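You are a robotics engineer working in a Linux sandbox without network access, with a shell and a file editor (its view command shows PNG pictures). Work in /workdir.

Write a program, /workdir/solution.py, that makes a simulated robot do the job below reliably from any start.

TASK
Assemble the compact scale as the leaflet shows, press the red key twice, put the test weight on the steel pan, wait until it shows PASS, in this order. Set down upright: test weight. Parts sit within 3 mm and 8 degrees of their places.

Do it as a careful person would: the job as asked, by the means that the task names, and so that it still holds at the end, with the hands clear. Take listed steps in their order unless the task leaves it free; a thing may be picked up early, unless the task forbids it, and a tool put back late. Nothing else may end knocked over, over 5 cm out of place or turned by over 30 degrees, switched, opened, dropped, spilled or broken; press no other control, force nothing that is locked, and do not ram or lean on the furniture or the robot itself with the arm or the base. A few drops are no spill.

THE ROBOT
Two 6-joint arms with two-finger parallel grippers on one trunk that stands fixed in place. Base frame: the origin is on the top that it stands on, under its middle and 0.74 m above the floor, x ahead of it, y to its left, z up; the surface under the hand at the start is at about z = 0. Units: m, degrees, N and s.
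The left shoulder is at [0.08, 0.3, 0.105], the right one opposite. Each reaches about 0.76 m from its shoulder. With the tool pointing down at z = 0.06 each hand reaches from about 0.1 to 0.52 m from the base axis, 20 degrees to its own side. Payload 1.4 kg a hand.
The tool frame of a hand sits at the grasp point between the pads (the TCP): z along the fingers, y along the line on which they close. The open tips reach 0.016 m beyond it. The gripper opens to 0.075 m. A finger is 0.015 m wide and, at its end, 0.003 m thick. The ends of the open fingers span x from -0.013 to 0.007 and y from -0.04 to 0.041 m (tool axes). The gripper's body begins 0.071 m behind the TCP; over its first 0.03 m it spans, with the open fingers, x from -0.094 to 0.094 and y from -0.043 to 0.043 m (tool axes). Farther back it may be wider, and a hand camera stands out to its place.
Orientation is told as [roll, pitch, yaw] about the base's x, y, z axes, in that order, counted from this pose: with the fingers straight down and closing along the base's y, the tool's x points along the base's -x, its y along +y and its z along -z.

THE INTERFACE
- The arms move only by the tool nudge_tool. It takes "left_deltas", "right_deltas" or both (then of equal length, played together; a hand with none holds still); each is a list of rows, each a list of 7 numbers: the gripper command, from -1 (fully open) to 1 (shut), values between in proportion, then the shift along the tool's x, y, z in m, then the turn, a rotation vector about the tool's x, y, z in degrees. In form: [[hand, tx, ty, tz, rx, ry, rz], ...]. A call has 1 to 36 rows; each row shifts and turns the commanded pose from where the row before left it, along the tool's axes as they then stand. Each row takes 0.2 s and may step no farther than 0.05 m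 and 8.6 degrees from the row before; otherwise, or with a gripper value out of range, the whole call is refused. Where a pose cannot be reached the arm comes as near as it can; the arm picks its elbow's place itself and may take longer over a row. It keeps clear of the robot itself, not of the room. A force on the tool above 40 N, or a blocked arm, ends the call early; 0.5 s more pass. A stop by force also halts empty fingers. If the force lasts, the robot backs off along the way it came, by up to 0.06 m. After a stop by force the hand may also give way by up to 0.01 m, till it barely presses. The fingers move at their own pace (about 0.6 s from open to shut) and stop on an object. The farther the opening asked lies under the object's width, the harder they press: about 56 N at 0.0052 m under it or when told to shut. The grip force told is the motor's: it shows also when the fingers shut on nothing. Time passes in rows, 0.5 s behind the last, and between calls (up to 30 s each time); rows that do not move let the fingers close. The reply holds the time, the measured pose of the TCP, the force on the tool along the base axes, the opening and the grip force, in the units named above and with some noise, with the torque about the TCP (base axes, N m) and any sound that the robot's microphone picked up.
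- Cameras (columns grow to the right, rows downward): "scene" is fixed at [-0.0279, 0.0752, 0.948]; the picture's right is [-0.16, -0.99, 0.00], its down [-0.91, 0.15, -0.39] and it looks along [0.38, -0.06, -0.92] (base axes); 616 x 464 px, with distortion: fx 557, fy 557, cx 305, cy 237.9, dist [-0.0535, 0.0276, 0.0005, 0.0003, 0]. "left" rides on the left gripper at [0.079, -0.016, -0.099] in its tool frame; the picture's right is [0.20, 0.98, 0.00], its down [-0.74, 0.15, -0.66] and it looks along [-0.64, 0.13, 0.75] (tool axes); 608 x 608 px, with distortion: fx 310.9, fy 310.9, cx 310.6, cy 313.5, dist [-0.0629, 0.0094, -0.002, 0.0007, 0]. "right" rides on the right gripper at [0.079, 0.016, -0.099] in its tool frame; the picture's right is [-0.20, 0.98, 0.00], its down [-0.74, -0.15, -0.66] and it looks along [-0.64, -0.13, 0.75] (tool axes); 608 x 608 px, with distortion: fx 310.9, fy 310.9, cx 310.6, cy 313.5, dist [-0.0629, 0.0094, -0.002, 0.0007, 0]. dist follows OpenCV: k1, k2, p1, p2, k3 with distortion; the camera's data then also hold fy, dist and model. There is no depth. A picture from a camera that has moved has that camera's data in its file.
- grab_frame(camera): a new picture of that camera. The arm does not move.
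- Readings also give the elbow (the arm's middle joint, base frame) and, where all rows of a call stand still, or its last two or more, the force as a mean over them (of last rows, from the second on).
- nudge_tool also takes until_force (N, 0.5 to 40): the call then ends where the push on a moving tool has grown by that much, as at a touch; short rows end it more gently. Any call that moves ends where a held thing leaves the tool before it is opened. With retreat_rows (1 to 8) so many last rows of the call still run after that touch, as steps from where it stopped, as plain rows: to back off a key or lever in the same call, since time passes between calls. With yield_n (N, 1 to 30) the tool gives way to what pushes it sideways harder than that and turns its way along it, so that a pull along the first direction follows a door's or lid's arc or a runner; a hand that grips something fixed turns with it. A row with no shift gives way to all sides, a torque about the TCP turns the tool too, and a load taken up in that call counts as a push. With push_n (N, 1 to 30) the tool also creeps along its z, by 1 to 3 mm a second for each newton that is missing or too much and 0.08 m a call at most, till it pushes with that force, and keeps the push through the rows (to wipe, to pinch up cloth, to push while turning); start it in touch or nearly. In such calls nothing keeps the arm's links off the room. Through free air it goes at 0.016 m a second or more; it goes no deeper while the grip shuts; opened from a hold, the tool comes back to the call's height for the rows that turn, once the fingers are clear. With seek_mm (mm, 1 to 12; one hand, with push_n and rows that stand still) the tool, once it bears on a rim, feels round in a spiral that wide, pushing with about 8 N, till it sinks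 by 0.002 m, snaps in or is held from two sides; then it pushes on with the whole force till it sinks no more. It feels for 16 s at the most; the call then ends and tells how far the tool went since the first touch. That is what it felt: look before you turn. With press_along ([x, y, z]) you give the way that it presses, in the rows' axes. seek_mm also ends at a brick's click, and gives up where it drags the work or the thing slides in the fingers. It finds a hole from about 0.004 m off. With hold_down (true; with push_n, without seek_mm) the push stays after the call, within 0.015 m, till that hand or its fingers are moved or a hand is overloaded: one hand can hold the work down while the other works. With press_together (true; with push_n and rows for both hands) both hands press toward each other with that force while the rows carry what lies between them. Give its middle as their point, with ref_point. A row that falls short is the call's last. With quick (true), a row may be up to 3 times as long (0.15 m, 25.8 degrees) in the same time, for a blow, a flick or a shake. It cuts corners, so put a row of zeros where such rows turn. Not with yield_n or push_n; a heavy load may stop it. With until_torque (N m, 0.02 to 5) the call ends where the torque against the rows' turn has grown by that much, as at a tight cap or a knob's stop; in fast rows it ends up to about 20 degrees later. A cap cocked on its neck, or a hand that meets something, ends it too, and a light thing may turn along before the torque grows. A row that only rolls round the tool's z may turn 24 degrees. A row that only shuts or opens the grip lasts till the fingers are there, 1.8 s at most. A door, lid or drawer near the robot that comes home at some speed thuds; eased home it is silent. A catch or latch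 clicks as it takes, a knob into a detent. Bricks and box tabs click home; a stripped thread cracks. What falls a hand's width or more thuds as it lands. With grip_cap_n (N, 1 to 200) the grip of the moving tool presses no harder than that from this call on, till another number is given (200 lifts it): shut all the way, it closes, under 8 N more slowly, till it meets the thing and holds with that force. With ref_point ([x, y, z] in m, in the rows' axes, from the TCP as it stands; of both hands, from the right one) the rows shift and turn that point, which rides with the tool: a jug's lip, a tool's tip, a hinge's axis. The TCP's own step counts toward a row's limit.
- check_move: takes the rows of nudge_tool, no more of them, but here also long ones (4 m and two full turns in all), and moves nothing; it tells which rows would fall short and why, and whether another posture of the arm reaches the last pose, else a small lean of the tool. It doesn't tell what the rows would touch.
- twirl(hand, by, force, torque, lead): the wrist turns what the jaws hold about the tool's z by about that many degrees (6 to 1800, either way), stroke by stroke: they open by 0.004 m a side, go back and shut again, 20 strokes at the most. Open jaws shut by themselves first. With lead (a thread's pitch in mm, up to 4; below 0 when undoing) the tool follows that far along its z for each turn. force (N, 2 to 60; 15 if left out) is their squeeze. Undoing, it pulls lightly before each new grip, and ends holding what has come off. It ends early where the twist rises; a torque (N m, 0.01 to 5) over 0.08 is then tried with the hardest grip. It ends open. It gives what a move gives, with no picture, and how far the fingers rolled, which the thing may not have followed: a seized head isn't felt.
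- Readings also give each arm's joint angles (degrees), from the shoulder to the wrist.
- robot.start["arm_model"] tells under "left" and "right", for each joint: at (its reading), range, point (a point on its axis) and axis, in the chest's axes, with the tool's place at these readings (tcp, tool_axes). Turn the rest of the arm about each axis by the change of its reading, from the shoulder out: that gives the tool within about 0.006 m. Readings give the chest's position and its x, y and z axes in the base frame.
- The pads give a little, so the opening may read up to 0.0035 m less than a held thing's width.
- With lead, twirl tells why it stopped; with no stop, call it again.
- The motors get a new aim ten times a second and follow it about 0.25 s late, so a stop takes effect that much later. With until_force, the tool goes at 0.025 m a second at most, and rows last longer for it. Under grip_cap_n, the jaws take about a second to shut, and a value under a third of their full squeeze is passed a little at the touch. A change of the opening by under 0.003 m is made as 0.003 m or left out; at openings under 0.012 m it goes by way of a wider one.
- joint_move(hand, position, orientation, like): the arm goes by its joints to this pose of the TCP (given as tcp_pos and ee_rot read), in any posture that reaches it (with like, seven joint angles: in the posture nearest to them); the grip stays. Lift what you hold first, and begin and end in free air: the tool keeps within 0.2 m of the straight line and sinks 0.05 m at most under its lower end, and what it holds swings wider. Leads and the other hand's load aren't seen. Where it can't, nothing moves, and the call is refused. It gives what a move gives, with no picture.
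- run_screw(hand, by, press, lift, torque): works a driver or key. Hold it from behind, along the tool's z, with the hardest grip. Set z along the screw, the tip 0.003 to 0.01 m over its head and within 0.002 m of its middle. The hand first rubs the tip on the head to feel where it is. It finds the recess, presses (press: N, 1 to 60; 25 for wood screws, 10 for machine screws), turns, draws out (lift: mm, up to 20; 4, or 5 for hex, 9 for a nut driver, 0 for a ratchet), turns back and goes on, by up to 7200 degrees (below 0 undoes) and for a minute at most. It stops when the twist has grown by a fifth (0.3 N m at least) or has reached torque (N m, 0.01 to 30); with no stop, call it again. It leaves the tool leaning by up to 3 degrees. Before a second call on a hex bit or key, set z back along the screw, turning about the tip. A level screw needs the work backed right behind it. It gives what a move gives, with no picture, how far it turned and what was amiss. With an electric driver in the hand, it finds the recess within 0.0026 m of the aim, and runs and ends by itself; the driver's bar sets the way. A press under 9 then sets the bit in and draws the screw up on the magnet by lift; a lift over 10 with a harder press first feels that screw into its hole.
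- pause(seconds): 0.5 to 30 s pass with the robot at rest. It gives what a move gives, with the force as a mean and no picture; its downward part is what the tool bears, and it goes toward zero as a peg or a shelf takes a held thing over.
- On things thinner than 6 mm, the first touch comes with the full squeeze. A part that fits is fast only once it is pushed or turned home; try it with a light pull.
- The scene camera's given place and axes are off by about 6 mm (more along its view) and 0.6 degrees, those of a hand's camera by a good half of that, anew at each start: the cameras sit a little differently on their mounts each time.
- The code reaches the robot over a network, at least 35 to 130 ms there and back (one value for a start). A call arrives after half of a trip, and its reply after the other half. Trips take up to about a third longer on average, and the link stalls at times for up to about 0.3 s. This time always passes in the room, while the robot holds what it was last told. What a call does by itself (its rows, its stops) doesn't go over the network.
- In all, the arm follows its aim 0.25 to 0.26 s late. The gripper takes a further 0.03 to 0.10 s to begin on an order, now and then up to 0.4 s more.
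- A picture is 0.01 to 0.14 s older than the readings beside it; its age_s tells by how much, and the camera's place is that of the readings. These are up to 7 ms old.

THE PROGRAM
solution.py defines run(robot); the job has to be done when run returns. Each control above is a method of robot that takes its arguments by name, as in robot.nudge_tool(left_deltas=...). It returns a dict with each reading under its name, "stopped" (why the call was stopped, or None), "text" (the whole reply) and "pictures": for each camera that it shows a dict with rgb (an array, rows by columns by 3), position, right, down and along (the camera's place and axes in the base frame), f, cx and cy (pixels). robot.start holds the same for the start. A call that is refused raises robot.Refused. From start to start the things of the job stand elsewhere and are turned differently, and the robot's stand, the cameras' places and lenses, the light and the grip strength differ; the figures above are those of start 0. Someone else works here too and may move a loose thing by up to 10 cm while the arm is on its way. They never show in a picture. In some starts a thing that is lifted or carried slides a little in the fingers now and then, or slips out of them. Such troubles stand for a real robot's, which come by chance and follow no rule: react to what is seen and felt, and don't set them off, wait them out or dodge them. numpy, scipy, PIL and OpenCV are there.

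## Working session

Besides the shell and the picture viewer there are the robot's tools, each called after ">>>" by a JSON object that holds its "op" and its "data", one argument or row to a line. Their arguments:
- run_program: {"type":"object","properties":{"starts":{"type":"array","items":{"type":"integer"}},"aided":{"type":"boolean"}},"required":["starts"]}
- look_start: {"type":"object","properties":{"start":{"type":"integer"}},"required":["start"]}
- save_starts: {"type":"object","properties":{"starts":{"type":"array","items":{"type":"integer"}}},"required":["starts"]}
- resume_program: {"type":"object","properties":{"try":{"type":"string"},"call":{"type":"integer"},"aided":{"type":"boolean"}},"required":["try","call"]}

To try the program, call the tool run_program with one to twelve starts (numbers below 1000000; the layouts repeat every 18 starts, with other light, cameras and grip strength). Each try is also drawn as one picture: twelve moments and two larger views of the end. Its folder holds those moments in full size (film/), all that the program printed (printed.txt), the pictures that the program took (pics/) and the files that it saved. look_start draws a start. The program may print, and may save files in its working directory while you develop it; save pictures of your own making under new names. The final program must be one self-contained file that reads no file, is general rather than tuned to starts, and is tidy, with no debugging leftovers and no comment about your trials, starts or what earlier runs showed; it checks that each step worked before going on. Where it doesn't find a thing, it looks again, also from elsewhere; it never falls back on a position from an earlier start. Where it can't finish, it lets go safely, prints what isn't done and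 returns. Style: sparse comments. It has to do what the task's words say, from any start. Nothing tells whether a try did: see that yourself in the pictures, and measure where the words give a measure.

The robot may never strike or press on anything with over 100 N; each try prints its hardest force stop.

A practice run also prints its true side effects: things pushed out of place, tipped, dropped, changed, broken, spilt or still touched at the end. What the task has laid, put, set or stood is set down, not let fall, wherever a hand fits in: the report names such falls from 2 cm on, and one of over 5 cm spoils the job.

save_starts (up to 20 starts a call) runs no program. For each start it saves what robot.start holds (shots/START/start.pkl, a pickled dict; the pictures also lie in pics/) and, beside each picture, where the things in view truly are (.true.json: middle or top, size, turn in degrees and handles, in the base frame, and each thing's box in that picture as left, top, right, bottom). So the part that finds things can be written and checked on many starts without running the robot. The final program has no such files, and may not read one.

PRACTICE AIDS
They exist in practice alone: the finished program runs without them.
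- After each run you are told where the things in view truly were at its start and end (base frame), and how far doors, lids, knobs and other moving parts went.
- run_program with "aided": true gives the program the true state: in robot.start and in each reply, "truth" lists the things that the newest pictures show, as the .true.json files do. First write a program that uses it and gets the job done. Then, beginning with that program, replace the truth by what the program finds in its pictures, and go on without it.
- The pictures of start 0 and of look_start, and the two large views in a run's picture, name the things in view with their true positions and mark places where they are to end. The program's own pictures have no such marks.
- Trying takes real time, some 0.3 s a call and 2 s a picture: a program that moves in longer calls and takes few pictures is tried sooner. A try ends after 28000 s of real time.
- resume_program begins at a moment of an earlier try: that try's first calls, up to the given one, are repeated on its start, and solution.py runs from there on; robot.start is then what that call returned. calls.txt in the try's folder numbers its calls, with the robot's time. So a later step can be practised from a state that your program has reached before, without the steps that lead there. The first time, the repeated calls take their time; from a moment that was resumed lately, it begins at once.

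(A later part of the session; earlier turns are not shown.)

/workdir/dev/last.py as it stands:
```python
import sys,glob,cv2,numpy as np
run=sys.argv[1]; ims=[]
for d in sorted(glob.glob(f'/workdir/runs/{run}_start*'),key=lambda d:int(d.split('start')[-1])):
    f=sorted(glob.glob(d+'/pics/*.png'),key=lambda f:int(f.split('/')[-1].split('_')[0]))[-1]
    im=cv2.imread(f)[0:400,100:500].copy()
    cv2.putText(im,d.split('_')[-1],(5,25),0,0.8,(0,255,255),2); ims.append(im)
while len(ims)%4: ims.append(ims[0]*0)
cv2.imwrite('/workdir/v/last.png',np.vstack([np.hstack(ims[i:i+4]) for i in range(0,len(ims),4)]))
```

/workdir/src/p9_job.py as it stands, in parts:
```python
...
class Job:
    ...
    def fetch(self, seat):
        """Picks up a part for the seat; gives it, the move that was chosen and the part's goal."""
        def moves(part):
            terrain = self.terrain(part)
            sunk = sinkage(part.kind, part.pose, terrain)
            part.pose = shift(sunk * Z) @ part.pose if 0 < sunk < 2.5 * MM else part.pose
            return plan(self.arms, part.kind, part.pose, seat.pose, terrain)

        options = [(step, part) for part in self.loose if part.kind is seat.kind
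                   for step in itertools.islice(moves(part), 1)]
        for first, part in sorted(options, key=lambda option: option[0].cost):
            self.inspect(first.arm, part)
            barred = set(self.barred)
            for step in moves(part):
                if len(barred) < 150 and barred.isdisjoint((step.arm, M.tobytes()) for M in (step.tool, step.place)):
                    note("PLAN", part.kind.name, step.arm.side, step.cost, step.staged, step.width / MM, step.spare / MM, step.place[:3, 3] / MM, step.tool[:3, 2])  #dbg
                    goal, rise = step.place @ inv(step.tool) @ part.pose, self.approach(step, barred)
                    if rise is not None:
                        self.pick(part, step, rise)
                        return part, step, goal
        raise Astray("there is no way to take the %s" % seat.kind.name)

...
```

```bash
cd /workdir && cut -c1-210 runs/057_start119/log.txt | grep -v align | awk '/DONE/{n++} n<2' | sed -n 20,140p
```

```text
c63 v19 found test weight 0.72 err[-0.4 -0.3 0.5] tilt 0
c69 v21 inspect battery 0.95 190 [0.1 0.1 0.7] err[-0.8 0.1 1.3] tilt 146
c69 v21 PLAN battery right 2.52 False 14.00 14.00 [77.9 -1.2 48.8] [0.0 0.1 -1.0]
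c75 v22 hover True 0.80 74 [-0.0 -0.5 -0.2] [-0.9 -0.7 0.9]
c78 v22 down [-0.0 0.1 -0.0 0.1 0.2 0.3]
c80 v22 shut 13.00 14.00 33.10
c83 v24 held True 0.72 0.78 35 [-0.0 0.1 0.0 -0.0 -0.0 0.1] 13.00 err[-0.6 -0.7 1.3] tilt 149
c87 v25 held True 0.89 0.77 34 [-0.0 0.2 -0.0 -0.1 0.0 0.0] 13.00 err[-0.2 -0.2 1.4] tilt 141
c87 v25 off [0.3 0.8 -3.1] [-0.3 -0.0 -0.3]
c89 v26 held True 0.90 0.69 31 [-0.0 0.1 -0.0 -0.0 0.1 -0.1] 13.00 err[0.1 -0.1 1.4] tilt 141
c89 v26 within 6.50 [0.6 -0.1 5.4] [-0.1 0.0 0.1] [1.2 0.8 0.3] 
c90 v26 push 5 [-0.2 -0.3 4.4] [0.1 0.0 0.2] [0.8 1.1 5.2] 
c91 v26 push 8 [-0.5 -0.4 2.8] [0.0 0.0 0.0] [1.9 0.4 7.8] 
c92 v26 push 12 [-1.5 -0.6 -0.7] [-0.2 0.0 0.0] [-0.2 0.3 10.1] snap
c95 v26 release -0.04 -0.54 19.90
c95 v26 DONE battery
c103 v28 inspect battery 0.95 185 [-0.4 -0.2 0.8] err[-0.3 0.2 0.7] tilt 0
c103 v28 inspect dust seal 0.92 89 [-0.6 -3.2 -1.7] err[-0.9 -2.9 -2.5] tilt 0
c103 v28 inspect pan support 0.89 200 [-0.5 -0.1 0.2] err[-0.4 0.1 1.1] tilt 0
c103 v28 PLAN battery left 6.15 False 14.00 14.00 [55.0 3.0 48.6] [0.3 0.1 -1.0]
c109 v29 hover True 0.78 75 [0.4 -0.1 -0.2] [-0.0 -0.4 0.2]
c110 v29 down [-0.2 0.0 -0.0 -1.3 0.8 0.4]
c112 v29 shut 13.00 14.00 33.00
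c115 v31   SLID 0.28 0.84
c115 v31 held True 0.99 0.84 46 [0.1 0.9 0.2 -1.4 0.1 -4.4] 12.70 err[0.1 0.1 0.8] tilt 2
c119 v32   SLID 0.30 0.80
c119 v32 held True 0.80 0.80 45 [0.0 0.8 0.0 -1.4 0.2 -4.4] 12.70 err[-0.2 -0.5 0.7] tilt 8
c119 v32 off [-0.7 -0.5 0.2] [0.3 0.0 -0.2]
c121 v33   wide 0.30 0.42
c121 v33 held True 0.72 0.30 16 [0.1 0.3 0.2 -0.7 0.2 -2.5] 12.70 err[-0.3 -0.0 3.0] tilt 10
c121 v33 within 6.50 [0.5 -0.0 5.0] [-0.2 -0.0 -0.1] [2.6 -2.9 2.7] 
c124 v34 held True 0.77 0.53 28 [0.1 0.3 0.4 -0.8 0.4 -2.6] 12.70 err[-1.1 -0.2 2.3] tilt 9
c124 v34 off [-0.6 -0.2 -0.2] [0.5 0.0 0.5]
c126 v35   wide 0.31 0.35
c126 v35 held True 0.71 0.31 17 [0.1 1.1 0.2 -0.8 0.3 -2.5] 12.70 err[-1.0 0.1 2.1] tilt 11
c126 v35 within 6.50 [0.5 0.1 7.1] [-0.9 -0.0 -0.3] [1.1 -1.6 1.9] 
c129 v36   wide 0.40 0.53
c129 v36 held True 0.79 0.40 21 [0.1 1.1 0.4 -0.8 0.4 -2.5] 12.70 err[-1.3 -0.4 2.6] tilt 10
c129 v36 off [1.2 -0.2 1.1] [-0.1 -0.0 0.0]
c131 v37   SLID 0.18 0.34
c131 v37 held True 0.74 0.34 19 [-0.0 1.9 0.0 -1.2 0.4 -3.9] 12.70 err[-0.2 -0.7 1.1] tilt 14
c131 v37 within 6.50 [0.3 1.5 7.1] [-0.7 -0.0 -0.5] [1.9 -2.2 3.2] 
c134 v38   wide 0.28 0.33
c134 v38 held True 0.80 0.28 15 [0.1 0.6 0.4 -1.0 0.4 -3.3] 12.70 err[-0.7 -0.2 1.9] tilt 13
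c134 v38 off [0.9 -0.4 -2.3] [-0.1 -0.0 -0.1]
c137 v39   wide 0.23 0.34
c137 v39 held True 0.79 0.23 13 [0.1 0.5 0.2 -1.0 0.3 -3.3] 12.70 err[-0.5 -0.5 1.7] tilt 13
c137 v39 off [-1.0 -0.7 -2.6] [0.2 0.0 -0.1]
c140 v40   SLID 0.24 0.40
c140 v40 held True 0.84 0.40 23 [0.0 2.2 0.2 -1.1 0.5 -3.9] 12.70 err[-0.8 0.0 0.6] tilt 13
c140 v40 off [-0.3 -0.2 0.1] [-0.3 -0.0 0.2]
c142 v41   wide 0.21 0.23
c142 v41 held True 0.74 0.21 11 [0.0 0.2 0.1 -0.1 0.3 -0.5] 12.70 err[-0.7 0.1 4.0] tilt 13
c142 v41 within 6.50 [0.0 -1.1 6.5] [-0.6 -0.0 -0.2] [0.4 -0.1 2.1] 
c146 v42   wide 0.35 0.40
c146 v42 held True 0.79 0.35 19 [0.1 0.7 0.5 -0.9 0.5 -3.3] 12.70 err[-0.6 -0.4 1.5] tilt 12
c146 v42 off [-0.3 0.6 -3.0] [1.8 0.0 0.8]
c149 v43   wide 0.22 0.25
c149 v43 held True 0.82 0.22 11 [0.1 0.5 0.4 -0.2 0.4 -0.5] 12.70 err[0.9 -0.3 0.9] tilt 14
c149 v43 off [0.5 -0.3 3.4] [-0.1 -0.0 0.0]
c151 v44   SLID 0.20 0.36
c151 v44 held True 0.75 0.36 20 [0.0 1.7 0.1 -1.2 0.5 -4.0] 12.70 err[-0.3 -0.4 0.7] tilt 13
c151 v44 off [-0.0 0.6 -2.8] [-0.7 -0.0 -0.4]
c153 v45   wide 0.31 0.46
c153 v45 held True 0.73 0.31 16 [0.2 0.6 0.5 -0.5 0.7 -1.6] 12.70 err[-1.0 0.1 3.4] tilt 12
c153 v45 within 6.50 [-1.7 0.1 7.4] [0.7 0.0 0.5] [1.2 -0.9 2.9] 
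c158 v46   wide 0.28 0.35
c158 v46 held True 0.71 0.28 15 [0.0 0.3 0.1 -1.0 0.2 -3.1] 12.70 err[-0.8 -0.5 1.3] tilt 13
c158 v46 off [-0.8 -0.6 -1.8] [-0.1 -0.0 -0.1]
c161 v47   wide 0.26 0.37
c161 v47 held True 0.73 0.26 14 [0.1 0.4 0.4 -0.9 0.5 -3.0] 12.70 err[-1.0 -1.3 1.3] tilt 13
c161 v47 off [0.3 -0.4 1.2] [0.1 0.0 0.0]
c166 v48   wide 0.28 0.38
c166 v48 held True 0.72 0.28 15 [0.0 0.3 0.1 -1.0 0.3 -3.1] 12.70 err[-0.7 -1.3 1.9] tilt 13
c166 v48 off [-0.6 0.7 -1.1] [0.0 -0.0 -0.1]
c169 v49   wide 0.38 0.42
c169 v49 held True 0.72 0.38 21 [0.1 1.7 0.4 -1.1 0.4 -3.3] 12.70 err[-0.9 -0.6 1.8] tilt 13
c169 v49 off [0.8 0.4 -3.8] [-0.9 -0.0 -0.3]
c172 v50   SLID 0.31 0.47
c172 v50 held True 0.83 0.47 27 [0.1 0.1 0.4 -1.1 0.3 -4.7] 12.70 err[0.5 0.1 -0.6] tilt 9
c175 v50 aside [-62.0 200.0 16.0]
c183 v52 inspect battery 0.94 186 [-0.7 1.2 0.5] err[-0.7 0.2 0.1] tilt 0
c183 v52 inspect dust seal 0.85 151 [-0.1 0.1 -0.3] err[-0.5 0.3 -1.1] tilt 0
c183 v52 inspect pan support 0.90 259 [-0.2 -0.2 -0.2] err[-0.2 -0.0 0.7] tilt 0
c183 v52 inspect bubble level 1.00 51 [1.3 -0.9 -1.7] err[1.4 -0.9 -1.3] tilt 0
c183 v52 PLAN battery left 6.37 True 14.00 14.00 [-100.2 -92.5 27.7] [-0.1 0.0 -1.0]
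c189 v53 hover True 0.91 91 [0.2 -0.2 -0.0] [-0.8 1.7 -0.1]
c190 v53 down [-0.2 0.1 -0.2 0.4 0.1 -0.5]
c192 v53 shut 13.00 14.00 33.20
c195 v55 held True 0.85 0.84 43 [0.0 -0.1 -0.1 -0.1 0.1 0.3] 13.00 err[-0.9 0.0 0.5] tilt 1
c198 v56 held True 0.90 0.88 44 [0.0 -0.4 -0.1 -0.2 -0.2 0.4] 13.00 err[-0.6 -0.7 0.2] tilt 8
c201 v56 aside [-98.0 -94.0 16.0]
c211 v58 inspect battery 0.90 179 [0.8 -7.3 0.8] err[-0.2 -0.3 0.4] tilt 40
c211 v58 inspect test weight 0.73 116 [0.1 0.2 0.1] err[-0.3 -0.1 0.6] tilt 0
c211 v58 PLAN battery right 4.04 False 14.00 14.00 [54.9 0.5 48.9] [0.0 -0.0 -1.0]
c217 v59 hover True 0.90 86 [0.1 0.2 0.1] [-0.8 -0.5 -0.5]
c218 v59 down [-0.1 -0.1 -0.3 -0.4 -0.1 0.4]
c220 v59 shut 13.00 14.00 32.90
c223 v61 held True 0.89 0.66 33 [0.0 -0.1 -0.0 -0.1 -0.0 0.1] 13.00 err[-0.1 -0.6 0.6] tilt 43
c227 v62 held True 0.95 0.76 39 [0.0 -0.6 0.0 -0.1 0.1 -0.4] 13.00 err[0.4 -0.9 2.0] tilt 37
c227 v62 off [-1.1 0.1 -2.4] [-1.0 -0.0 -0.2]
c229 v63 held True 0.96 0.68 34 [0.0 -0.8 -0.1 -0.1 0.0 -0.7] 13.00 err[0.4 -0.7 1.6] tilt 36
c229 v63 within 6.50 [-0.1 0.3 5.6] [-0.2 -0.0 -0.1] [1.4 0.6 1.3] 
c230 v63 push 5 [-0.6 0.3 4.6] [0.0 -0.0 -0.1] [-2.3 -0.5 3.8] 
c231 v63 push 8 [-1.1 0.2 0.1] [-0.1 -0.0 -0.3] [4.7 3.8 8.0] snap
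c234 v63 release 1.12 -8.77 19.90
```

```bash
cd /workdir && cut -c1-210 runs/057_start114/log.txt | grep -B8 -A3 ASTRAY | head -60
```

```text
c89 v26 held True 0.89 0.69 34 [0.0 -0.1 0.0 -0.1 0.1 0.1] 13.00 err[-0.4 -0.2 1.3] tilt 6
c89 v26 within 6.50 [0.1 -0.2 5.3] [0.1 -0.0 -0.1] [1.8 0.8 3.7] 
c90 v26 push 5 [-0.2 -0.2 4.0] [0.1 -0.0 -0.2] [-2.2 -0.8 5.0] 
c91 v26 push 8 [-0.9 -0.5 -0.6] [-0.0 -0.0 -0.1] [1.2 1.3 7.2] snap
c94 v26 release -0.83 -1.36 20.20
c94 v26 DONE battery
c102 v28 inspect battery 0.96 190 [-0.3 -0.1 -0.7] err[-0.2 0.1 0.4] tilt 0
c102 v28 inspect bubble level 0.00 0 [0.7 0.9 -0.3] err[79.3 -22.1 -0.1] tilt 90
c102 v28 ASTRAY the bubble level is not where it was
c134 v38 found battery 0.97 err[0.0 0.3 0.7] tilt 0
c134 v38 found pan guard 0.92 err[0.1 -0.4 1.0] tilt 0
c134 v38 found dust seal 0.83 err[-0.0 0.2 -0.2] tilt 0
--
c230 v61 push 5 [-0.1 -0.2 -0.6] [0.1 -0.2 -0.1] [1.0 -1.0 6.1] 
c231 v61 push 8 [-0.6 -0.3 -1.1] [0.1 -0.0 -0.1] [0.1 -0.2 7.9] 
c232 v61 push 12 [-1.5 -0.4 -2.3] [0.1 0.3 -0.2] [-0.2 0.7 12.1] 
c233 v61 push 16 [-2.1 -0.1 -2.8] [0.2 0.5 -0.3] [-0.3 0.0 15.2] 
c234 v61 push 21 [-3.2 0.4 -4.9] [0.4 0.9 -0.3] [0.7 0.6 20.3] snap
c237 v61 release 1.61 1.60 74.90
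c237 v61 DONE battery cover
c243 v63 inspect bubble level 0.29 32 [0.6 -3.1 -0.2] err[-0.1 -2.7 -0.5] tilt 90
c243 v63 ASTRAY the bubble level is not where it was
c275 v73 found pan guard 0.92 err[0.0 -0.4 1.0] tilt 0
c275 v73 found dust seal 0.83 err[-0.1 0.1 0.1] tilt 0
c275 v73 found pan support 0.89 err[-0.0 0.7 1.8] tilt 11
--
c303 v78 held True 0.98 0.60 9 [-0.0 0.5 0.0 0.1 -0.0 -0.3] 14.00 err[-0.2 0.4 -0.4] tilt 90
c306 v79   wide 0.35 0.04
c306 v79 held True 0.67 0.35 6 [0.0 0.3 -0.0 -0.4 0.0 -0.8] 14.00 err[-0.3 -0.6 0.2] tilt 90
c307 v79    align [0.2 -0.1 0.1] [0.1 -0.0 0.2]
c309 v79 aside [-98.0 -94.0 12.0]
c319 v81 inspect dust seal 0.92 170 [0.7 -0.5 -0.6] err[0.6 -0.4 -0.6] tilt 0
c319 v81 inspect pan support 0.97 169 [-0.0 -0.3 -0.6] err[-0.1 0.3 1.2] tilt 11
c319 v81 inspect bubble level 0.38 31 [3.3 1.0 0.6] err[-0.7 -0.0 0.1] tilt 90
c319 v81 ASTRAY the bubble level is not where it was
c353 v91 found pan guard 0.93 err[0.1 -0.5 0.9] tilt 0
c353 v91 found dust seal 0.83 err[-0.0 0.1 -0.1] tilt 0
c353 v91 found pan support 0.88 err[-0.1 0.7 1.9] tilt 11
```

```bash
cd /workdir && sed -i 's/len(barred) < 150/len(barred) < 400/' src/p9_job.py && cp -r src src_v10 && python3 build.py final; python3 dev/lint.py; awk 'length>120' solution.py | wc -l; wc -l solution.py; md5sum solution.py; cp solution.py v/final_b.py; grep -n "dbg\|note(\|truth\|open(" solution.py | head; sed -n 1,60p solution.py
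```

```text
1874 lines
0
1874 solution.py
c9c2f83fd784a745b2ee2819aac485c8  solution.py
"""Assembles the compact scale, presses its red key twice, puts the test weight on the pan and waits for PASS.

Things are found by fitting their outlines to the pictures. The scale's markings show where a hand really is.
"""
import contextlib
import copy
import itertools
from collections import namedtuple
from functools import partial

import cv2
import numpy as np
from scipy.spatial.transform import Rotation

MM = 1e-3
DEG = np.pi / 180
X, Y, Z = np.eye(3)
DOWN = np.diag([-1.0, 1.0, -1.0])
SIDES = ("left", "right")


class Failed(Exception):
    """A step did not work."""


# ---------------------------------------------------------------- geometry

def rot(vector):
    return cv2.Rodrigues(np.asarray(vector, float))[0]


def rotvec(R):
    return Rotation.from_matrix(R).as_rotvec()


def pose(R=np.eye(3), t=(0, 0, 0)):
    M = np.eye(4)
    M[:3, :3], M[:3, 3] = R, t
    return M


def shift(t):
    return pose(t=t)


def turn(vector):
    return pose(rot(vector))


def swivel(point, angle):
    return shift(point) @ turn(Z * angle) @ shift(-point)


def inv(M):
    return pose(M[:3, :3].T, -M[:3, :3].T @ M[:3, 3])


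def move(M, points):
    return np.asarray(points) @ M[:3, :3].T + M[:3, 3]
```

>>> {"op": "run_program", "data": {
  "starts": [120,121,122,123,124,125,126,127,128,129,130,131],
  "aided": false
}}

```text
start 120: the program ran to its end; ended at 626 s after 442 calls; force stops 0; side effects: none; picture: runs/058_start120/film.png
truly, at the start (base frame, m): dust seal middle [0.18, 0.233, 0.013], turned -91.0 degrees; steel pan middle [0.406, -0.139, 0.014], turned 151.0 degrees; pan guard middle [0.415, -0.259, 0.017], turned 120.0 degrees; penlight battery middle [0.175, 0.015, 0.014], turned 160.0 degrees; penlight battery middle [0.185, 0.091, 0.016], turned -159.0 degrees; battery cover middle [0.422, 0.124, 0.018], turned -4.0 degrees; bubble level middle [0.279, 0.179, 0.017], turned 178.0 degrees; pan support middle [0.186, -0.106, 0.016], turned -59.0 degrees; red key middle [0.255, -0.032, 0.031], slid to -0.0 (shut 0.0, open 0.002); test weight middle [0.281, -0.186, 0.042], turned 34.0 degrees; steel pan top [0.406, -0.139, 0.019], turned 151.0 degrees; compact scale middle [0.318, 0.002, 0.03], turned -90.0 degrees; leaflet middle [0.573, 0.04, 0.133], turned -91.0 degrees; scale job board middle [0.318, 0.002, 0.012], turned -90.0 degrees; grey key middle [0.232, -0.032, 0.031], slid to -0.0 (shut 0.0, open 0.002); duster middle [0.568, 0.702, 0.021], its own corners [[0.507, 0.675, 0.001], [0.473, 0.751, 0.004], [0.582, 0.651, 0.042], [0.623, 0.618, 0.001]], 21% lying open
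truly, at the end (base frame, m): steel pan middle [0.314, 0.002, 0.05], turned 90.0 degrees; pan guard middle [0.314, 0.003, 0.038], turned 90.0 degrees; battery cover middle [0.386, 0.002, 0.038], turned -90.0 degrees; bubble level middle [0.296, -0.04, 0.031], turned -151.0 degrees; red key middle [0.255, -0.032, 0.031], slid to -0.0 (shut 0.0, open 0.002); test weight middle [0.314, 0.001, 0.088], turned -150.0 degrees; steel pan top [0.314, 0.002, 0.055], turned -90.0 degrees; compact scale middle [0.318, 0.002, 0.03], turned -90.0 degrees; leaflet middle [0.573, 0.04, 0.133], turned -91.0 degrees; grey key middle [0.232, -0.032, 0.031], slid to -0.0 (shut 0.0, open 0.002); scale job board middle [0.318, 0.002, 0.012], turned -90.0 degrees; duster middle [0.568, 0.702, 0.021], its own corners [[0.507, 0.675, 0.001], [0.473, 0.751, 0.004], [0.582, 0.651, 0.042], [0.623, 0.618, 0.001]], 21% lying open
truly, parts that move: red key slides from 0 (shut) to 2 (open) mm: -0 at the start, -0 to 1.5 on the way, -0 at the end; grey key slides from 0 (shut) to 2 (open) mm: -0 at the start, -0 to -0 on the way, -0 at the end
The scale is assembled and shows PASS.

start 121: the program ran to its end; ended at 549 s after 398 calls; force stops 0; side effects: none; picture: runs/058_start121/film.png
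truly, at the start (base frame, m): dust seal middle [0.18, 0.134, 0.012], turned 101.0 degrees; steel pan middle [0.37, -0.081, 0.014], turned 77.0 degrees; pan guard middle [0.392, -0.186, 0.018], turned 64.0 degrees; penlight battery middle [0.204, 0.293, 0.016], turned -67.0 degrees; penlight battery middle [0.278, 0.182, 0.016], turned -90.0 degrees; battery cover middle [0.404, 0.225, 0.018], turned -36.0 degrees; bubble level middle [0.32, 0.161, 0.017], turned -29.0 degrees; pan support middle [0.276, -0.101, 0.016], turned 88.0 degrees; red key middle [0.255, 0.018, 0.031], slid to -0.0 (shut 0.0, open 0.002); test weight middle [0.238, -0.165, 0.042], turned -123.0 degrees; steel pan top [0.37, -0.081, 0.019], turned 77.0 degrees; compact scale middle [0.318, 0.052, 0.03], turned -90.0 degrees; leaflet middle [0.584, 0.089, 0.133], turned -91.0 degrees; scale job board middle [0.318, 0.052, 0.012], turned -90.0 degrees; grey key middle [0.232, 0.018, 0.031], slid to -0.0 (shut 0.0, open 0.002)
truly, at the end (base frame, m): steel pan middle [0.314, 0.052, 0.05], turned 90.0 degrees; pan guard middle [0.314, 0.052, 0.038], turned 90.0 degrees; battery cover middle [0.386, 0.052, 0.038], turned -90.0 degrees; bubble level middle [0.296, 0.01, 0.031], turned -45.0 degrees; red key middle [0.255, 0.018, 0.031], slid to -0.0 (shut 0.0, open 0.002); test weight middle [0.314, 0.052, 0.088], turned -107.0 degrees; steel pan top [0.314, 0.052, 0.055], turned -90.0 degrees; compact scale middle [0.318, 0.052, 0.03], turned -90.0 degrees; leaflet middle [0.584, 0.089, 0.133], turned -91.0 degrees; scale job board middle [0.318, 0.052, 0.012], turned -90.0 degrees; grey key middle [0.232, 0.018, 0.031], slid to -0.0 (shut 0.0, open 0.002)
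truly, parts that move: red key slides from 0 (shut) to 2 (open) mm: -0 at the start, -0 to 1.5 on the way, -0 at the end; grey key slides from 0 (shut) to 2 (open) mm: -0 at the start, -0 to -0 on the way, -0 at the end
The scale is assembled and shows PASS.

start 122: the program ran to its end; ended at 735 s after 518 calls; force stops 0; side effects: none; picture: runs/058_start122/film.png
truly, at the start (base frame, m): dust seal middle [0.335, 0.021, 0.014], turned 56.0 degrees; steel pan middle [0.47, 0.027, 0.014], turned 6.0 degrees; pan guard middle [0.456, -0.336, 0.018], turned -10.0 degrees; penlight battery middle [0.308, -0.195, 0.016], turned 37.0 degrees; penlight battery middle [0.279, 0.16, 0.016], turned 110.0 degrees; battery cover middle [0.474, 0.133, 0.018], turned -112.0 degrees; bubble level middle [0.262, -0.206, 0.017], turned 88.0 degrees; pan support middle [0.322, -0.273, 0.016], turned -154.0 degrees; red key middle [0.305, -0.132, 0.031], slid to -0.0 (shut 0.0, open 0.002); test weight middle [0.239, -0.291, 0.042], turned -99.0 degrees; steel pan top [0.47, 0.027, 0.019], turned 6.0 degrees; compact scale middle [0.368, -0.098, 0.03], turned -90.0 degrees; grey key middle [0.282, -0.132, 0.031], slid to -0.0 (shut 0.0, open 0.002); scale job board middle [0.368, -0.098, 0.012], turned -90.0 degrees; leaflet middle [0.628, -0.098, 0.133], turned -90.0 degrees; duster middle [0.618, 0.602, 0.021], its own corners [[0.557, 0.575, 0.001], [0.523, 0.651, 0.004], [0.632, 0.551, 0.042], [0.673, 0.518, 0.001]], 21% lying open
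truly, at the end (base frame, m): dust seal middle [0.364, -0.098, 0.034], turned -11.0 degrees; steel pan middle [0.364, -0.098, 0.05], turned -90.0 degrees; pan guard middle [0.364, -0.098, 0.038], turned -90.0 degrees; battery cover middle [0.436, -0.098, 0.038], turned 90.0 degrees; bubble level middle [0.346, -0.14, 0.031], turned 75.0 degrees; pan support middle [0.364, -0.098, 0.046], turned -90.0 degrees; red key middle [0.305, -0.132, 0.031], slid to -0.0 (shut 0.0, open 0.002); test weight middle [0.365, -0.099, 0.088], turned -66.0 degrees; steel pan top [0.364, -0.098, 0.055], turned -90.0 degrees; compact scale middle [0.368, -0.098, 0.03], turned -90.0 degrees; grey key middle [0.282, -0.132, 0.031], slid to -0.0 (shut 0.0, open 0.002); scale job board middle [0.368, -0.098, 0.012], turned -90.0 degrees; leaflet middle [0.628, -0.098, 0.133], turned -90.0 degrees; duster middle [0.618, 0.602, 0.021], its own corners [[0.557, 0.575, 0.001], [0.523, 0.651, 0.004], [0.632, 0.551, 0.042], [0.673, 0.518, 0.001]], 21% lying open
truly, parts that move: red key slides from 0 (shut) to 2 (open) mm: -0 at the start, -0 to 1.5 on the way, -0 at the end; grey key slides from 0 (shut) to 2 (open) mm: -0 at the start, -0 to -0 on the way, -0 at the end
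The scale is assembled and shows PASS.

start 123: the program ran to its end; ended at 686 s after 465 calls; force stops 0; side effects: none; picture: runs/058_start123/film.png
truly, at the start (base frame, m): dust seal middle [0.238, 0.201, 0.014], turned -127.0 degrees; steel pan middle [0.389, -0.15, 0.014], turned 87.0 degrees; pan guard middle [0.415, -0.318, 0.016], turned -88.0 degrees; penlight battery middle [0.234, -0.046, 0.016], turned 69.0 degrees; penlight battery middle [0.236, 0.077, 0.016], turned 162.0 degrees; battery cover middle [0.445, 0.143, 0.018], turned -22.0 degrees; bubble level middle [0.361, 0.069, 0.017], turned -163.0 degrees; pan support middle [0.221, -0.263, 0.009], turned 179.0 degrees; red key middle [0.305, -0.082, 0.031], slid to -0.0 (shut 0.0, open 0.002); test weight middle [0.321, -0.222, 0.042], turned -50.0 degrees; steel pan top [0.389, -0.15, 0.019], turned 87.0 degrees; compact scale middle [0.368, -0.048, 0.03], turned -90.0 degrees; grey key middle [0.282, -0.082, 0.031], slid to -0.0 (shut 0.0, open 0.002); scale job board middle [0.368, -0.048, 0.012], turned -90.0 degrees; leaflet middle [0.618, -0.087, 0.133], turned -90.0 degrees; duster middle [0.618, 0.652, 0.021], its own corners [[0.557, 0.625, 0.001], [0.523, 0.701, 0.004], [0.632, 0.601, 0.042], [0.673, 0.568, 0.001]], 21% lying open
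truly, at the end (base frame, m): dust seal middle [0.364, -0.048, 0.034], turned 30.0 degrees; steel pan middle [0.364, -0.048, 0.05], turned 90.0 degrees; pan guard middle [0.364, -0.049, 0.038], turned -90.0 degrees; battery cover middle [0.436, -0.048, 0.038], turned -90.0 degrees; bubble level middle [0.346, -0.09, 0.031], turned 122.0 degrees; red key middle [0.305, -0.082, 0.031], slid to -0.0 (shut 0.0, open 0.002); test weight middle [0.364, -0.048, 0.088], turned -63.0 degrees; steel pan top [0.364, -0.048, 0.055], turned -90.0 degrees; compact scale middle [0.368, -0.048, 0.03], turned -90.0 degrees; grey key middle [0.282, -0.082, 0.031], slid to -0.0 (shut 0.0, open 0.002); scale job board middle [0.368, -0.048, 0.012], turned -90.0 degrees; leaflet middle [0.618, -0.087, 0.133], turned -90.0 degrees; duster middle [0.618, 0.652, 0.021], its own corners [[0.557, 0.625, 0.001], [0.523, 0.701, 0.004], [0.632, 0.601, 0.042], [0.673, 0.568, 0.001]], 21% lying open
truly, parts that move: red key slides from 0 (shut) to 2 (open) mm: -0 at the start, -0 to 1.5 on the way, -0 at the end; grey key slides from 0 (shut) to 2 (open) mm: -0 at the start, -0 to -0 on the way, -0 at the end
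Looking again: the battery cover is not where it was.
The scale is assembled and shows PASS.

start 124: the program ran to its end; ended at 725 s after 505 calls; force stops 0; side effects: none; picture: runs/058_start124/film.png
truly, at the start (base frame, m): dust seal middle [0.247, 0.229, 0.014], turned -173.0 degrees; steel pan middle [0.339, -0.146, 0.014], turned 167.0 degrees; pan guard middle [0.419, -0.262, 0.017], turned -10.0 degrees; penlight battery middle [0.178, 0.121, 0.015], turned -5.0 degrees; penlight battery middle [0.308, 0.103, 0.016], turned 89.0 degrees; battery cover middle [0.402, 0.127, 0.018], turned 117.0 degrees; bubble level middle [0.235, 0.081, 0.017], turned 174.0 degrees; pan support middle [0.251, -0.213, 0.016], turned -12.0 degrees; red key middle [0.255, -0.032, 0.031], slid to -0.0 (shut 0.0, open 0.002); test weight middle [0.123, -0.132, 0.019], turned -91.0 degrees; steel pan top [0.339, -0.146, 0.019], turned 167.0 degrees; compact scale middle [0.318, 0.002, 0.03], turned -90.0 degrees; scale job board middle [0.318, 0.002, 0.012], turned -90.0 degrees; grey key middle [0.232, -0.032, 0.031], slid to -0.0 (shut 0.0, open 0.002); leaflet middle [0.586, 0.014, 0.133], turned -90.0 degrees; duster middle [0.568, 0.702, 0.021], its own corners [[0.507, 0.675, 0.001], [0.473, 0.751, 0.004], [0.582, 0.651, 0.042], [0.623, 0.618, 0.001]], 21% lying open
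truly, at the end (base frame, m): steel pan middle [0.314, 0.002, 0.05], turned 90.0 degrees; pan guard middle [0.314, 0.003, 0.038], turned 90.0 degrees; battery cover middle [0.386, 0.002, 0.038], turned 90.0 degrees; bubble level middle [0.296, -0.04, 0.031], turned -92.0 degrees; red key middle [0.255, -0.032, 0.031], slid to -0.0 (shut 0.0, open 0.002); test weight middle [0.313, 0.0, 0.088], turned 133.0 degrees; steel pan top [0.314, 0.002, 0.055], turned -90.0 degrees; compact scale middle [0.318, 0.002, 0.03], turned -90.0 degrees; scale job board middle [0.318, 0.002, 0.012], turned -90.0 degrees; grey key middle [0.232, -0.032, 0.031], slid to -0.0 (shut 0.0, open 0.002); leaflet middle [0.586, 0.014, 0.133], turned -90.0 degrees
truly, parts that move: red key slides from 0 (shut) to 2 (open) mm: -0 at the start, -0 to 1.5 on the way, -0 at the end; grey key slides from 0 (shut) to 2 (open) mm: -0 at the start, -0 to -0 on the way, -0 at the end
Looking again: the pan support is not under the hand.
The scale is assembled and shows PASS.

start 125: the program ran to its end; ended at 744 s after 512 calls; force stops 0; side effects: none; picture: runs/058_start125/film.png
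truly, at the start (base frame, m): dust seal middle [0.285, 0.252, 0.014], turned -4.0 degrees; steel pan middle [0.413, -0.123, 0.014], turned -90.0 degrees; pan guard middle [0.395, -0.231, 0.018], turned -163.0 degrees; penlight battery middle [0.307, 0.199, 0.016], turned -174.0 degrees; penlight battery middle [0.236, 0.163, 0.016], turned 4.0 degrees; battery cover middle [0.429, 0.12, 0.018], turned -177.0 degrees; bubble level middle [0.239, -0.089, 0.017], turned 13.0 degrees; pan support middle [0.32, -0.115, 0.016], turned 157.0 degrees; red key middle [0.305, -0.032, 0.031], slid to -0.0 (shut 0.0, open 0.002); test weight middle [0.252, 0.102, 0.042], turned 130.0 degrees; steel pan top [0.413, -0.123, 0.019], turned -90.0 degrees; compact scale middle [0.368, 0.002, 0.03], turned -90.0 degrees; grey key middle [0.282, -0.032, 0.031], slid to -0.0 (shut 0.0, open 0.002); scale job board middle [0.368, 0.002, 0.012], turned -90.0 degrees; leaflet middle [0.634, 0.006, 0.133], turned -90.0 degrees
truly, at the end (base frame, m): steel pan middle [0.364, 0.002, 0.05], turned -90.0 degrees; pan guard middle [0.364, 0.001, 0.038], turned 90.0 degrees; battery cover middle [0.436, 0.002, 0.038], turned 90.0 degrees; bubble level middle [0.346, -0.04, 0.031], turned -45.0 degrees; red key middle [0.305, -0.032, 0.031], slid to -0.0 (shut 0.0, open 0.002); test weight middle [0.364, 0.002, 0.088], turned 114.0 degrees; steel pan top [0.364, 0.002, 0.055], turned -90.0 degrees; compact scale middle [0.368, 0.002, 0.03], turned -90.0 degrees; grey key middle [0.282, -0.032, 0.031], slid to -0.0 (shut 0.0, open 0.002); scale job board middle [0.368, 0.002, 0.012], turned -90.0 degrees; leaflet middle [0.634, 0.006, 0.133], turned -90.0 degrees
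truly, parts that move: red key slides from 0 (shut) to 2 (open) mm: -0 at the start, -0 to 1.5 on the way, -0 at the end; grey key slides from 0 (shut) to 2 (open) mm: -0 at the start, -0 to -0 on the way, -0 at the end
The scale is assembled and shows PASS.

start 126: the program ran to its end; ended at 733 s after 503 calls; force stops 0; side effects: none; picture: runs/058_start126/film.png
truly, at the start (base frame, m): dust seal middle [0.294, 0.112, 0.014], turned -132.0 degrees; steel pan middle [0.475, -0.143, 0.014], turned 24.0 degrees; pan guard middle [0.366, -0.26, 0.018], turned 0.0 degrees; penlight battery middle [0.276, 0.171, 0.016], turned 159.0 degrees; penlight battery middle [0.367, 0.162, 0.016], turned -155.0 degrees; battery cover middle [0.48, 0.168, 0.018], turned 166.0 degrees; bubble level middle [0.241, 0.227, 0.017], turned 112.0 degrees; pan support middle [0.303, -0.123, 0.019], turned -90.0 degrees; red key middle [0.305, -0.032, 0.031], slid to -0.0 (shut 0.0, open 0.002); test weight middle [0.184, -0.187, 0.019], turned -88.0 degrees; steel pan top [0.475, -0.143, 0.019], turned 24.0 degrees; compact scale middle [0.368, 0.002, 0.03], turned -90.0 degrees; grey key middle [0.282, -0.032, 0.031], slid to -0.0 (shut 0.0, open 0.002); scale job board middle [0.368, 0.002, 0.012], turned -90.0 degrees; leaflet middle [0.628, 0.002, 0.133], turned -90.0 degrees
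truly, at the end (base frame, m): dust seal middle [0.365, 0.003, 0.034], turned 74.0 degrees; steel pan middle [0.364, 0.002, 0.05], turned -89.0 degrees; pan guard middle [0.364, 0.002, 0.038], turned 90.0 degrees; battery cover middle [0.436, 0.003, 0.038], turned 90.0 degrees; bubble level middle [0.346, -0.039, 0.031], turned 80.0 degrees; pan support middle [0.364, 0.003, 0.046], turned -89.0 degrees; red key middle [0.306, -0.032, 0.031], slid to -0.0 (shut 0.0, open 0.002); test weight middle [0.364, 0.002, 0.088], turned -105.0 degrees; steel pan top [0.364, 0.002, 0.055], turned -89.0 degrees; compact scale middle [0.368, 0.003, 0.03], turned -90.0 degrees; grey key middle [0.283, -0.032, 0.031], slid to -0.0 (shut 0.0, open 0.002); scale job board middle [0.368, 0.002, 0.012], turned -90.0 degrees; leaflet middle [0.628, 0.002, 0.133], turned -90.0 degrees
truly, parts that move: red key slides from 0 (shut) to 2 (open) mm: -0 at the start, -0 to 1.5 on the way, -0 at the end; grey key slides from 0 (shut) to 2 (open) mm: -0 at the start, -0 to -0 on the way, -0 at the end
The scale is assembled and shows PASS.

start 127: the program ran to its end; ended at 747 s after 524 calls; force stops 0; side effects: none; picture: runs/058_start127/film.png
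truly, at the start (base frame, m): dust seal middle [0.186, 0.159, 0.014], turned 114.0 degrees; steel pan middle [0.363, -0.123, 0.014], turned -90.0 degrees; pan guard middle [0.334, -0.227, 0.018], turned 63.0 degrees; penlight battery middle [0.323, 0.24, 0.016], turned 5.0 degrees; penlight battery middle [0.192, 0.256, 0.016], turned -9.0 degrees; battery cover middle [0.388, 0.117, 0.018], turned -115.0 degrees; bubble level middle [0.256, 0.273, 0.008], turned -180.0 degrees; pan support middle [0.265, -0.101, 0.016], turned 82.0 degrees; red key middle [0.255, -0.032, 0.031], slid to -0.0 (shut 0.0, open 0.002); test weight middle [0.222, -0.233, 0.042], turned -14.0 degrees; steel pan top [0.363, -0.123, 0.019], turned -90.0 degrees; compact scale middle [0.318, 0.002, 0.03], turned -90.0 degrees; scale job board middle [0.318, 0.002, 0.012], turned -90.0 degrees; grey key middle [0.232, -0.032, 0.031], slid to -0.0 (shut 0.0, open 0.002); leaflet middle [0.579, 0.009, 0.133], turned -90.0 degrees; duster middle [0.568, 0.702, 0.021], its own corners [[0.507, 0.675, 0.001], [0.473, 0.751, 0.004], [0.582, 0.651, 0.042], [0.623, 0.618, 0.001]], 21% lying open
truly, at the end (base frame, m): steel pan middle [0.314, 0.002, 0.05], turned -90.0 degrees; pan guard middle [0.314, 0.002, 0.038], turned 90.0 degrees; battery cover middle [0.386, 0.002, 0.038], turned 90.0 degrees; bubble level middle [0.296, -0.04, 0.031], turned 62.0 degrees; red key middle [0.255, -0.032, 0.031], slid to -0.0 (shut 0.0, open 0.002); test weight middle [0.313, 0.001, 0.088], turned -126.0 degrees; steel pan top [0.314, 0.002, 0.055], turned -90.0 degrees; compact scale middle [0.318, 0.002, 0.03], turned -90.0 degrees; grey key middle [0.232, -0.032, 0.031], slid to -0.0 (shut 0.0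, open 0.002); scale job board middle [0.318, 0.002, 0.012], turned -90.0 degrees; leaflet middle [0.579, 0.009, 0.133], turned -90.0 degrees; duster middle [0.568, 0.702, 0.021], its own corners [[0.507, 0.675, 0.001], [0.473, 0.751, 0.004], [0.582, 0.651, 0.042], [0.623, 0.618, 0.001]], 21% lying open
truly, parts that move: red key slides from 0 (shut) to 2 (open) mm: -0 at the start, -0 to 1.5 on the way, -0 at the end; grey key slides from 0 (shut) to 2 (open) mm: -0 at the start, -0 to -0 on the way, -0 at the end
Looking again: the bubble level is not where it was.
The scale is assembled and shows PASS.

start 128: the program ran to its end; ended at 657 s after 480 calls; force stops 0; side effects: none; picture: runs/058_start128/film.png
truly, at the start (base frame, m): dust seal middle [0.358, 0.211, 0.014], turned 103.0 degrees; steel pan middle [0.413, -0.173, 0.014], turned -90.0 degrees; pan guard middle [0.464, -0.296, 0.018], turned -134.0 degrees; penlight battery middle [0.177, -0.016, 0.007], turned 143.0 degrees; penlight battery middle [0.268, 0.26, 0.007], turned 34.0 degrees; battery cover middle [0.392, 0.133, 0.018], turned -165.0 degrees; bubble level middle [0.224, 0.145, 0.008], turned -81.0 degrees; pan support middle [0.247, -0.277, 0.016], turned 144.0 degrees; red key middle [0.305, -0.082, 0.031], slid to -0.0 (shut 0.0, open 0.002); test weight middle [0.335, -0.286, 0.042], turned -171.0 degrees; steel pan top [0.413, -0.173, 0.019], turned -90.0 degrees; compact scale middle [0.368, -0.048, 0.03], turned -90.0 degrees; grey key middle [0.282, -0.082, 0.031], slid to -0.0 (shut 0.0, open 0.002); scale job board middle [0.368, -0.048, 0.012], turned -90.0 degrees; leaflet middle [0.628, -0.048, 0.133], turned -90.0 degrees; duster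 middle [0.618, 0.652, 0.021], its own corners [[0.557, 0.625, 0.001], [0.523, 0.701, 0.004], [0.632, 0.601, 0.042], [0.673, 0.568, 0.001]], 21% lying open
truly, at the end (base frame, m): dust seal middle [0.364, -0.048, 0.034], turned 141.0 degrees; steel pan middle [0.364, -0.048, 0.05], turned -90.0 degrees; pan guard middle [0.364, -0.048, 0.038], turned -90.0 degrees; battery cover middle [0.436, -0.048, 0.038], turned 90.0 degrees; bubble level middle [0.346, -0.09, 0.031], turned 142.0 degrees; pan support middle [0.364, -0.048, 0.046], turned 90.0 degrees; red key middle [0.305, -0.082, 0.031], slid to -0.0 (shut 0.0, open 0.002); test weight middle [0.364, -0.048, 0.088], turned -139.0 degrees; steel pan top [0.364, -0.048, 0.055], turned -90.0 degrees; compact scale middle [0.368, -0.048, 0.03], turned -90.0 degrees; grey key middle [0.282, -0.082, 0.031], slid to -0.0 (shut 0.0, open 0.002); scale job board middle [0.368, -0.048, 0.012], turned -90.0 degrees; leaflet middle [0.628, -0.048, 0.133], turned -90.0 degrees; duster middle [0.618, 0.652, 0.021], its own corners [[0.557, 0.625, 0.001], [0.523, 0.701, 0.004], [0.632, 0.601, 0.042], [0.673, 0.568, 0.001]], 21% lying open
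truly, parts that move: red key slides from 0 (shut) to 2 (open) mm: -0 at the start, -0 to 1.5 on the way, -0 at the end; grey key slides from 0 (shut) to 2 (open) mm: -0 at the start, -0 to -0 on the way, -0 at the end
Looking again: the battery is not where it was.
The scale is assembled and shows PASS.

start 129: the program ran to its end; ended at 629 s after 449 calls; force stops 0; side effects: none; picture: runs/058_start129/film.png
truly, at the start (base frame, m): dust seal middle [0.218, 0.199, 0.014], turned -97.0 degrees; steel pan middle [0.363, -0.073, 0.014], turned -90.0 degrees; pan guard middle [0.4, -0.21, 0.018], turned -65.0 degrees; penlight battery middle [0.119, 0.13, 0.007], turned -85.0 degrees; penlight battery middle [0.3, 0.308, 0.016], turned -135.0 degrees; battery cover middle [0.433, 0.185, 0.018], turned 15.0 degrees; bubble level middle [0.227, 0.278, 0.017], turned 95.0 degrees; pan support middle [0.193, -0.05, 0.016], turned 95.0 degrees; red key middle [0.255, 0.018, 0.031], slid to -0.0 (shut 0.0, open 0.002); test weight middle [0.189, -0.143, 0.042], turned -116.0 degrees; steel pan top [0.363, -0.073, 0.019], turned -90.0 degrees; compact scale middle [0.318, 0.052, 0.03], turned -90.0 degrees; scale job board middle [0.318, 0.052, 0.012], turned -90.0 degrees; leaflet middle [0.584, 0.043, 0.133], turned -89.0 degrees; grey key middle [0.232, 0.018, 0.031], slid to -0.0 (shut 0.0, open 0.002)
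truly, at the end (base frame, m): steel pan middle [0.314, 0.052, 0.05], turned -90.0 degrees; pan guard middle [0.314, 0.052, 0.038], turned -90.0 degrees; battery cover middle [0.386, 0.052, 0.038], turned -90.0 degrees; bubble level middle [0.296, 0.01, 0.031], turned 81.0 degrees; red key middle [0.255, 0.018, 0.031], slid to -0.0 (shut 0.0, open 0.002); test weight middle [0.314, 0.052, 0.088], turned 169.0 degrees; steel pan top [0.314, 0.052, 0.055], turned -90.0 degrees; compact scale middle [0.318, 0.052, 0.03], turned -90.0 degrees; scale job board middle [0.318, 0.052, 0.012], turned -90.0 degrees; leaflet middle [0.584, 0.043, 0.133], turned -89.0 degrees; grey key middle [0.232, 0.018, 0.031], slid to -0.0 (shut 0.0, open 0.002)
truly, parts that move: red key slides from 0 (shut) to 2 (open) mm: -0 at the start, -0 to 1.5 on the way, -0 at the end; grey key slides from 0 (shut) to 2 (open) mm: -0 at the start, -0 to -0 on the way, -0 at the end
The scale is assembled and shows PASS.

start 130: the program ran to its end; ended at 705 s after 497 calls; force stops 0; side effects: none; picture: runs/058_start130/film.png
truly, at the start (base frame, m): dust seal middle [0.227, 0.156, 0.011], turned 101.0 degrees; steel pan middle [0.407, -0.107, 0.014], turned -77.0 degrees; pan guard middle [0.446, -0.267, 0.017], turned -32.0 degrees; penlight battery middle [0.244, 0.071, 0.016], turned -92.0 degrees; penlight battery middle [0.321, 0.239, 0.016], turned 128.0 degrees; battery cover middle [0.484, 0.187, 0.018], turned 70.0 degrees; bubble level middle [0.24, 0.212, 0.017], turned -161.0 degrees; pan support middle [0.312, -0.138, 0.016], turned 93.0 degrees; red key middle [0.305, -0.032, 0.031], slid to -0.0 (shut 0.0, open 0.002); test weight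 middle [0.286, -0.313, 0.019], turned 178.0 degrees; steel pan top [0.407, -0.107, 0.019], turned -77.0 degrees; compact scale middle [0.368, 0.002, 0.03], turned -90.0 degrees; grey key middle [0.282, -0.032, 0.031], slid to -0.0 (shut 0.0, open 0.002); scale job board middle [0.368, 0.002, 0.012], turned -90.0 degrees; leaflet middle [0.634, 0.046, 0.133], turned -90.0 degrees
truly, at the end (base frame, m): steel pan middle [0.364, 0.003, 0.05], turned -90.0 degrees; pan guard middle [0.364, 0.002, 0.038], turned -90.0 degrees; battery cover middle [0.436, 0.002, 0.038], turned -91.0 degrees; bubble level middle [0.346, -0.04, 0.031], turned -175.0 degrees; red key middle [0.305, -0.032, 0.031], slid to -0.0 (shut 0.0, open 0.002); test weight middle [0.364, 0.005, 0.088], turned 68.0 degrees; steel pan top [0.364, 0.003, 0.055], turned -90.0 degrees; compact scale middle [0.368, 0.002, 0.03], turned -90.0 degrees; grey key middle [0.282, -0.032, 0.031], slid to -0.0 (shut 0.0, open 0.002); scale job board middle [0.368, 0.002, 0.012], turned -90.0 degrees; leaflet middle [0.634, 0.046, 0.133], turned -90.0 degrees
truly, parts that move: red key slides from 0 (shut) to 2 (open) mm: -0 at the start, -0 to 1.5 on the way, -0 at the end; grey key slides from 0 (shut) to 2 (open) mm: -0 at the start, -0 to -0 on the way, -0 at the end
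The scale is assembled and shows PASS.

start 131: the program ran to its end; ended at 803 s after 547 calls; force stops 0; side effects: none; picture: runs/058_start131/film.png
truly, at the start (base frame, m): dust seal middle [0.174, 0.154, 0.01], turned -118.0 degrees; steel pan middle [0.42, -0.124, 0.014], turned 51.0 degrees; pan guard middle [0.424, -0.235, 0.018], turned 162.0 degrees; penlight battery middle [0.246, 0.311, 0.007], turned -48.0 degrees; penlight battery middle [0.251, 0.208, 0.016], turned 55.0 degrees; battery cover middle [0.351, 0.277, 0.015], turned -29.0 degrees; bubble level middle [0.164, -0.082, 0.008], turned -88.0 degrees; pan support middle [0.31, -0.196, 0.016], turned 5.0 degrees; red key middle [0.255, -0.032, 0.031], slid to -0.0 (shut 0.0, open 0.002); test weight middle [0.223, -0.145, 0.042], turned -74.0 degrees; steel pan top [0.42, -0.124, 0.019], turned 51.0 degrees; compact scale middle [0.318, 0.002, 0.03], turned -90.0 degrees; leaflet middle [0.581, 0.071, 0.133], turned -91.0 degrees; scale job board middle [0.318, 0.002, 0.012], turned -90.0 degrees; grey key middle [0.232, -0.032, 0.031], slid to -0.0 (shut 0.0, open 0.002)
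truly, at the end (base frame, m): steel pan middle [0.315, 0.003, 0.05], turned -90.0 degrees; pan guard middle [0.315, 0.002, 0.038], turned -90.0 degrees; battery cover middle [0.387, 0.002, 0.038], turned -90.0 degrees; bubble level middle [0.297, -0.039, 0.031], turned 52.0 degrees; red key middle [0.256, -0.031, 0.031], slid to -0.0 (shut 0.0, open 0.002); test weight middle [0.314, 0.004, 0.088], turned 169.0 degrees; steel pan top [0.315, 0.003, 0.055], turned -90.0 degrees; compact scale middle [0.319, 0.003, 0.03], turned -90.0 degrees; leaflet middle [0.581, 0.071, 0.133], turned -91.0 degrees; scale job board middle [0.318, 0.002, 0.012], turned -90.0 degrees; grey key middle [0.233, -0.031, 0.031], slid to -0.0 (shut 0.0, open 0.002); duster middle [0.568, 0.702, 0.021], its own corners [[0.507, 0.675, 0.001], [0.473, 0.751, 0.004], [0.582, 0.651, 0.042], [0.623, 0.618, 0.001]], 21% lying open
truly, parts that move: red key slides from 0 (shut) to 2 (open) mm: -0 at the start, -0 to 1.5 on the way, -0 at the end; grey key slides from 0 (shut) to 2 (open) mm: -0 at the start, -0 to -0 on the way, -0 at the end
Looking again: the battery is not under the hand.
Looking again: the steel pan has slipped from the hand.
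The scale is assembled and shows PASS.
```

```bash
cd /workdir && python3 dev/last.py 058; grep -n "Seat\|WEIGHING\|ASSEMBLY" src/p4_models.py; sed -n '/^Seat/,/^WEIGHING/p' src/p4_models.py; grep -h -i "heard\|pop" runs/058_start1*/calls.txt | head -5; head -c 1500 runs/058_start130/calls.txt
```

```text
146:Seat = namedtuple("Seat", "kind pose pushes snaps tolerance", defaults=[2.5 * MM])
149:ASSEMBLY = [
150:    Seat(BATTERY, pose(rot(X * np.pi / 2), [0.0795, 0, 0.037]), FIRM, True),
151:    Seat(BATTERY, pose(rot(X * np.pi / 2), [0.0565, 0, 0.037]), FIRM, True),
152:    Seat(COVER, pose(CROSSWISE, [0.068, 0, DECK]), FIRM, True),
153:    Seat(LEVEL, shift([-0.022, -0.042, 0.0237]), FIRM, True),
154:    Seat(SEAL, shift([-0.004, 0, DECK]), (2,), False),
155:    Seat(GUARD, pose(CROSSWISE, [-0.004, 0, DECK]), (4,), False),
156:    Seat(SUPPORT, pose(CROSSWISE, [-0.004, 0, 0.0395]), FIRM, True),
157:    Seat(PAN, pose(CROSSWISE, [-0.004, 0, 0.0455]), (3,), False)]
158:WEIGHING = Seat(WEIGHT, shift([-0.004, 0, 0.0555]), (), False, 10 * MM)
Seat = namedtuple("Seat", "kind pose pushes snaps tolerance", defaults=[2.5 * MM])
CROSSWISE = rot(Z * np.pi / 2)
FIRM = (5, 8, 12, 16, 21, 27)
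ASSEMBLY = [
    Seat(BATTERY, pose(rot(X * np.pi / 2), [0.0795, 0, 0.037]), FIRM, True),
    Seat(BATTERY, pose(rot(X * np.pi / 2), [0.0565, 0, 0.037]), FIRM, True),
    Seat(COVER, pose(CROSSWISE, [0.068, 0, DECK]), FIRM, True),
    Seat(LEVEL, shift([-0.022, -0.042, 0.0237]), FIRM, True),
    Seat(SEAL, shift([-0.004, 0, DECK]), (2,), False),
    Seat(GUARD, pose(CROSSWISE, [-0.004, 0, DECK]), (4,), False),
    Seat(SUPPORT, pose(CROSSWISE, [-0.004, 0, 0.0395]), FIRM, True),
    Seat(PAN, pose(CROSSWISE, [-0.004, 0, 0.0455]), (3,), False)]
WEIGHING = Seat(WEIGHT, shift([-0.004, 0, 0.0555]), (), False, 10 * MM)
1 2.4 s check_move
2 6.2 s nudge_tool
3 6.2 s grab_frame
4 9.0 s check_move
5 16.0 s nudge_tool
6 16.1 s grab_frame
7 16.3 s check_move
8 18.5 s nudge_tool
9 18.6 s grab_frame
10 18.9 s check_move
11 23.7 s nudge_tool
12 23.7 s grab_frame
13 24.1 s check_move
14 29.0 s nudge_tool
15 29.1 s grab_frame
16 29.4 s check_move
17 32.0 s nudge_tool
18 32.1 s grab_frame
19 32.4 s check_move
20 35.4 s nudge_tool
21 35.4 s grab_frame
22 35.7 s check_move
23 38.1 s nudge_tool
24 38.2 s grab_frame
25 38.4 s check_move
26 41.0 s nudge_tool
27 41.0 s grab_frame
28 41.2 s check_move
29 43.4 s nudge_tool
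30 43.5 s grab_frame
31 43.8 s check_move
32 46.4 s nudge_tool
33 46.5 s check_move
34 50.3 s nudge_tool
35 50.4 s grab_frame
36 50.7 s check_move
37 57.7 s nudge_tool
38 57.8 s grab_frame
39 58.2 s check_move
40 66.1 s nudge_tool
41 67.1 s nudge_tool
42 67.1 s grab_frame
43 67.5 s check_move
44 71.8 s nudge_tool
45 71.9 s grab_frame
46 72.2 s check_move
47 77.8 s nudge_tool
48 77.9 s grab_frame
49 78.2 s check_move
50 81.4 s nudge_tool
51 81.5 s grab_frame
52 81.8 s check_move
53 84.3 s nudge_tool
54 84.4 s grab_frame
55 84.7 s check_move
56 87.5 s nudge_tool
57 87.5 s grab_frame
58 87.8 s check_move
59 89.7 s nudge_tool
60 89.8 s grab_frame
61 90.1 s check_move
62 92.1 s nudge_tool
63 92.1 s grab_frame
64 122.2 s check_move
65 127.6 s nudge_tool
66 127.7 s check_move
67 130.7 s nudge_tool
68 130.7 s grab_frame
69 131.1 s check_move
70 134.4 s nudge_tool
71 134.5 s grab_frame
72 135.2 s che
```

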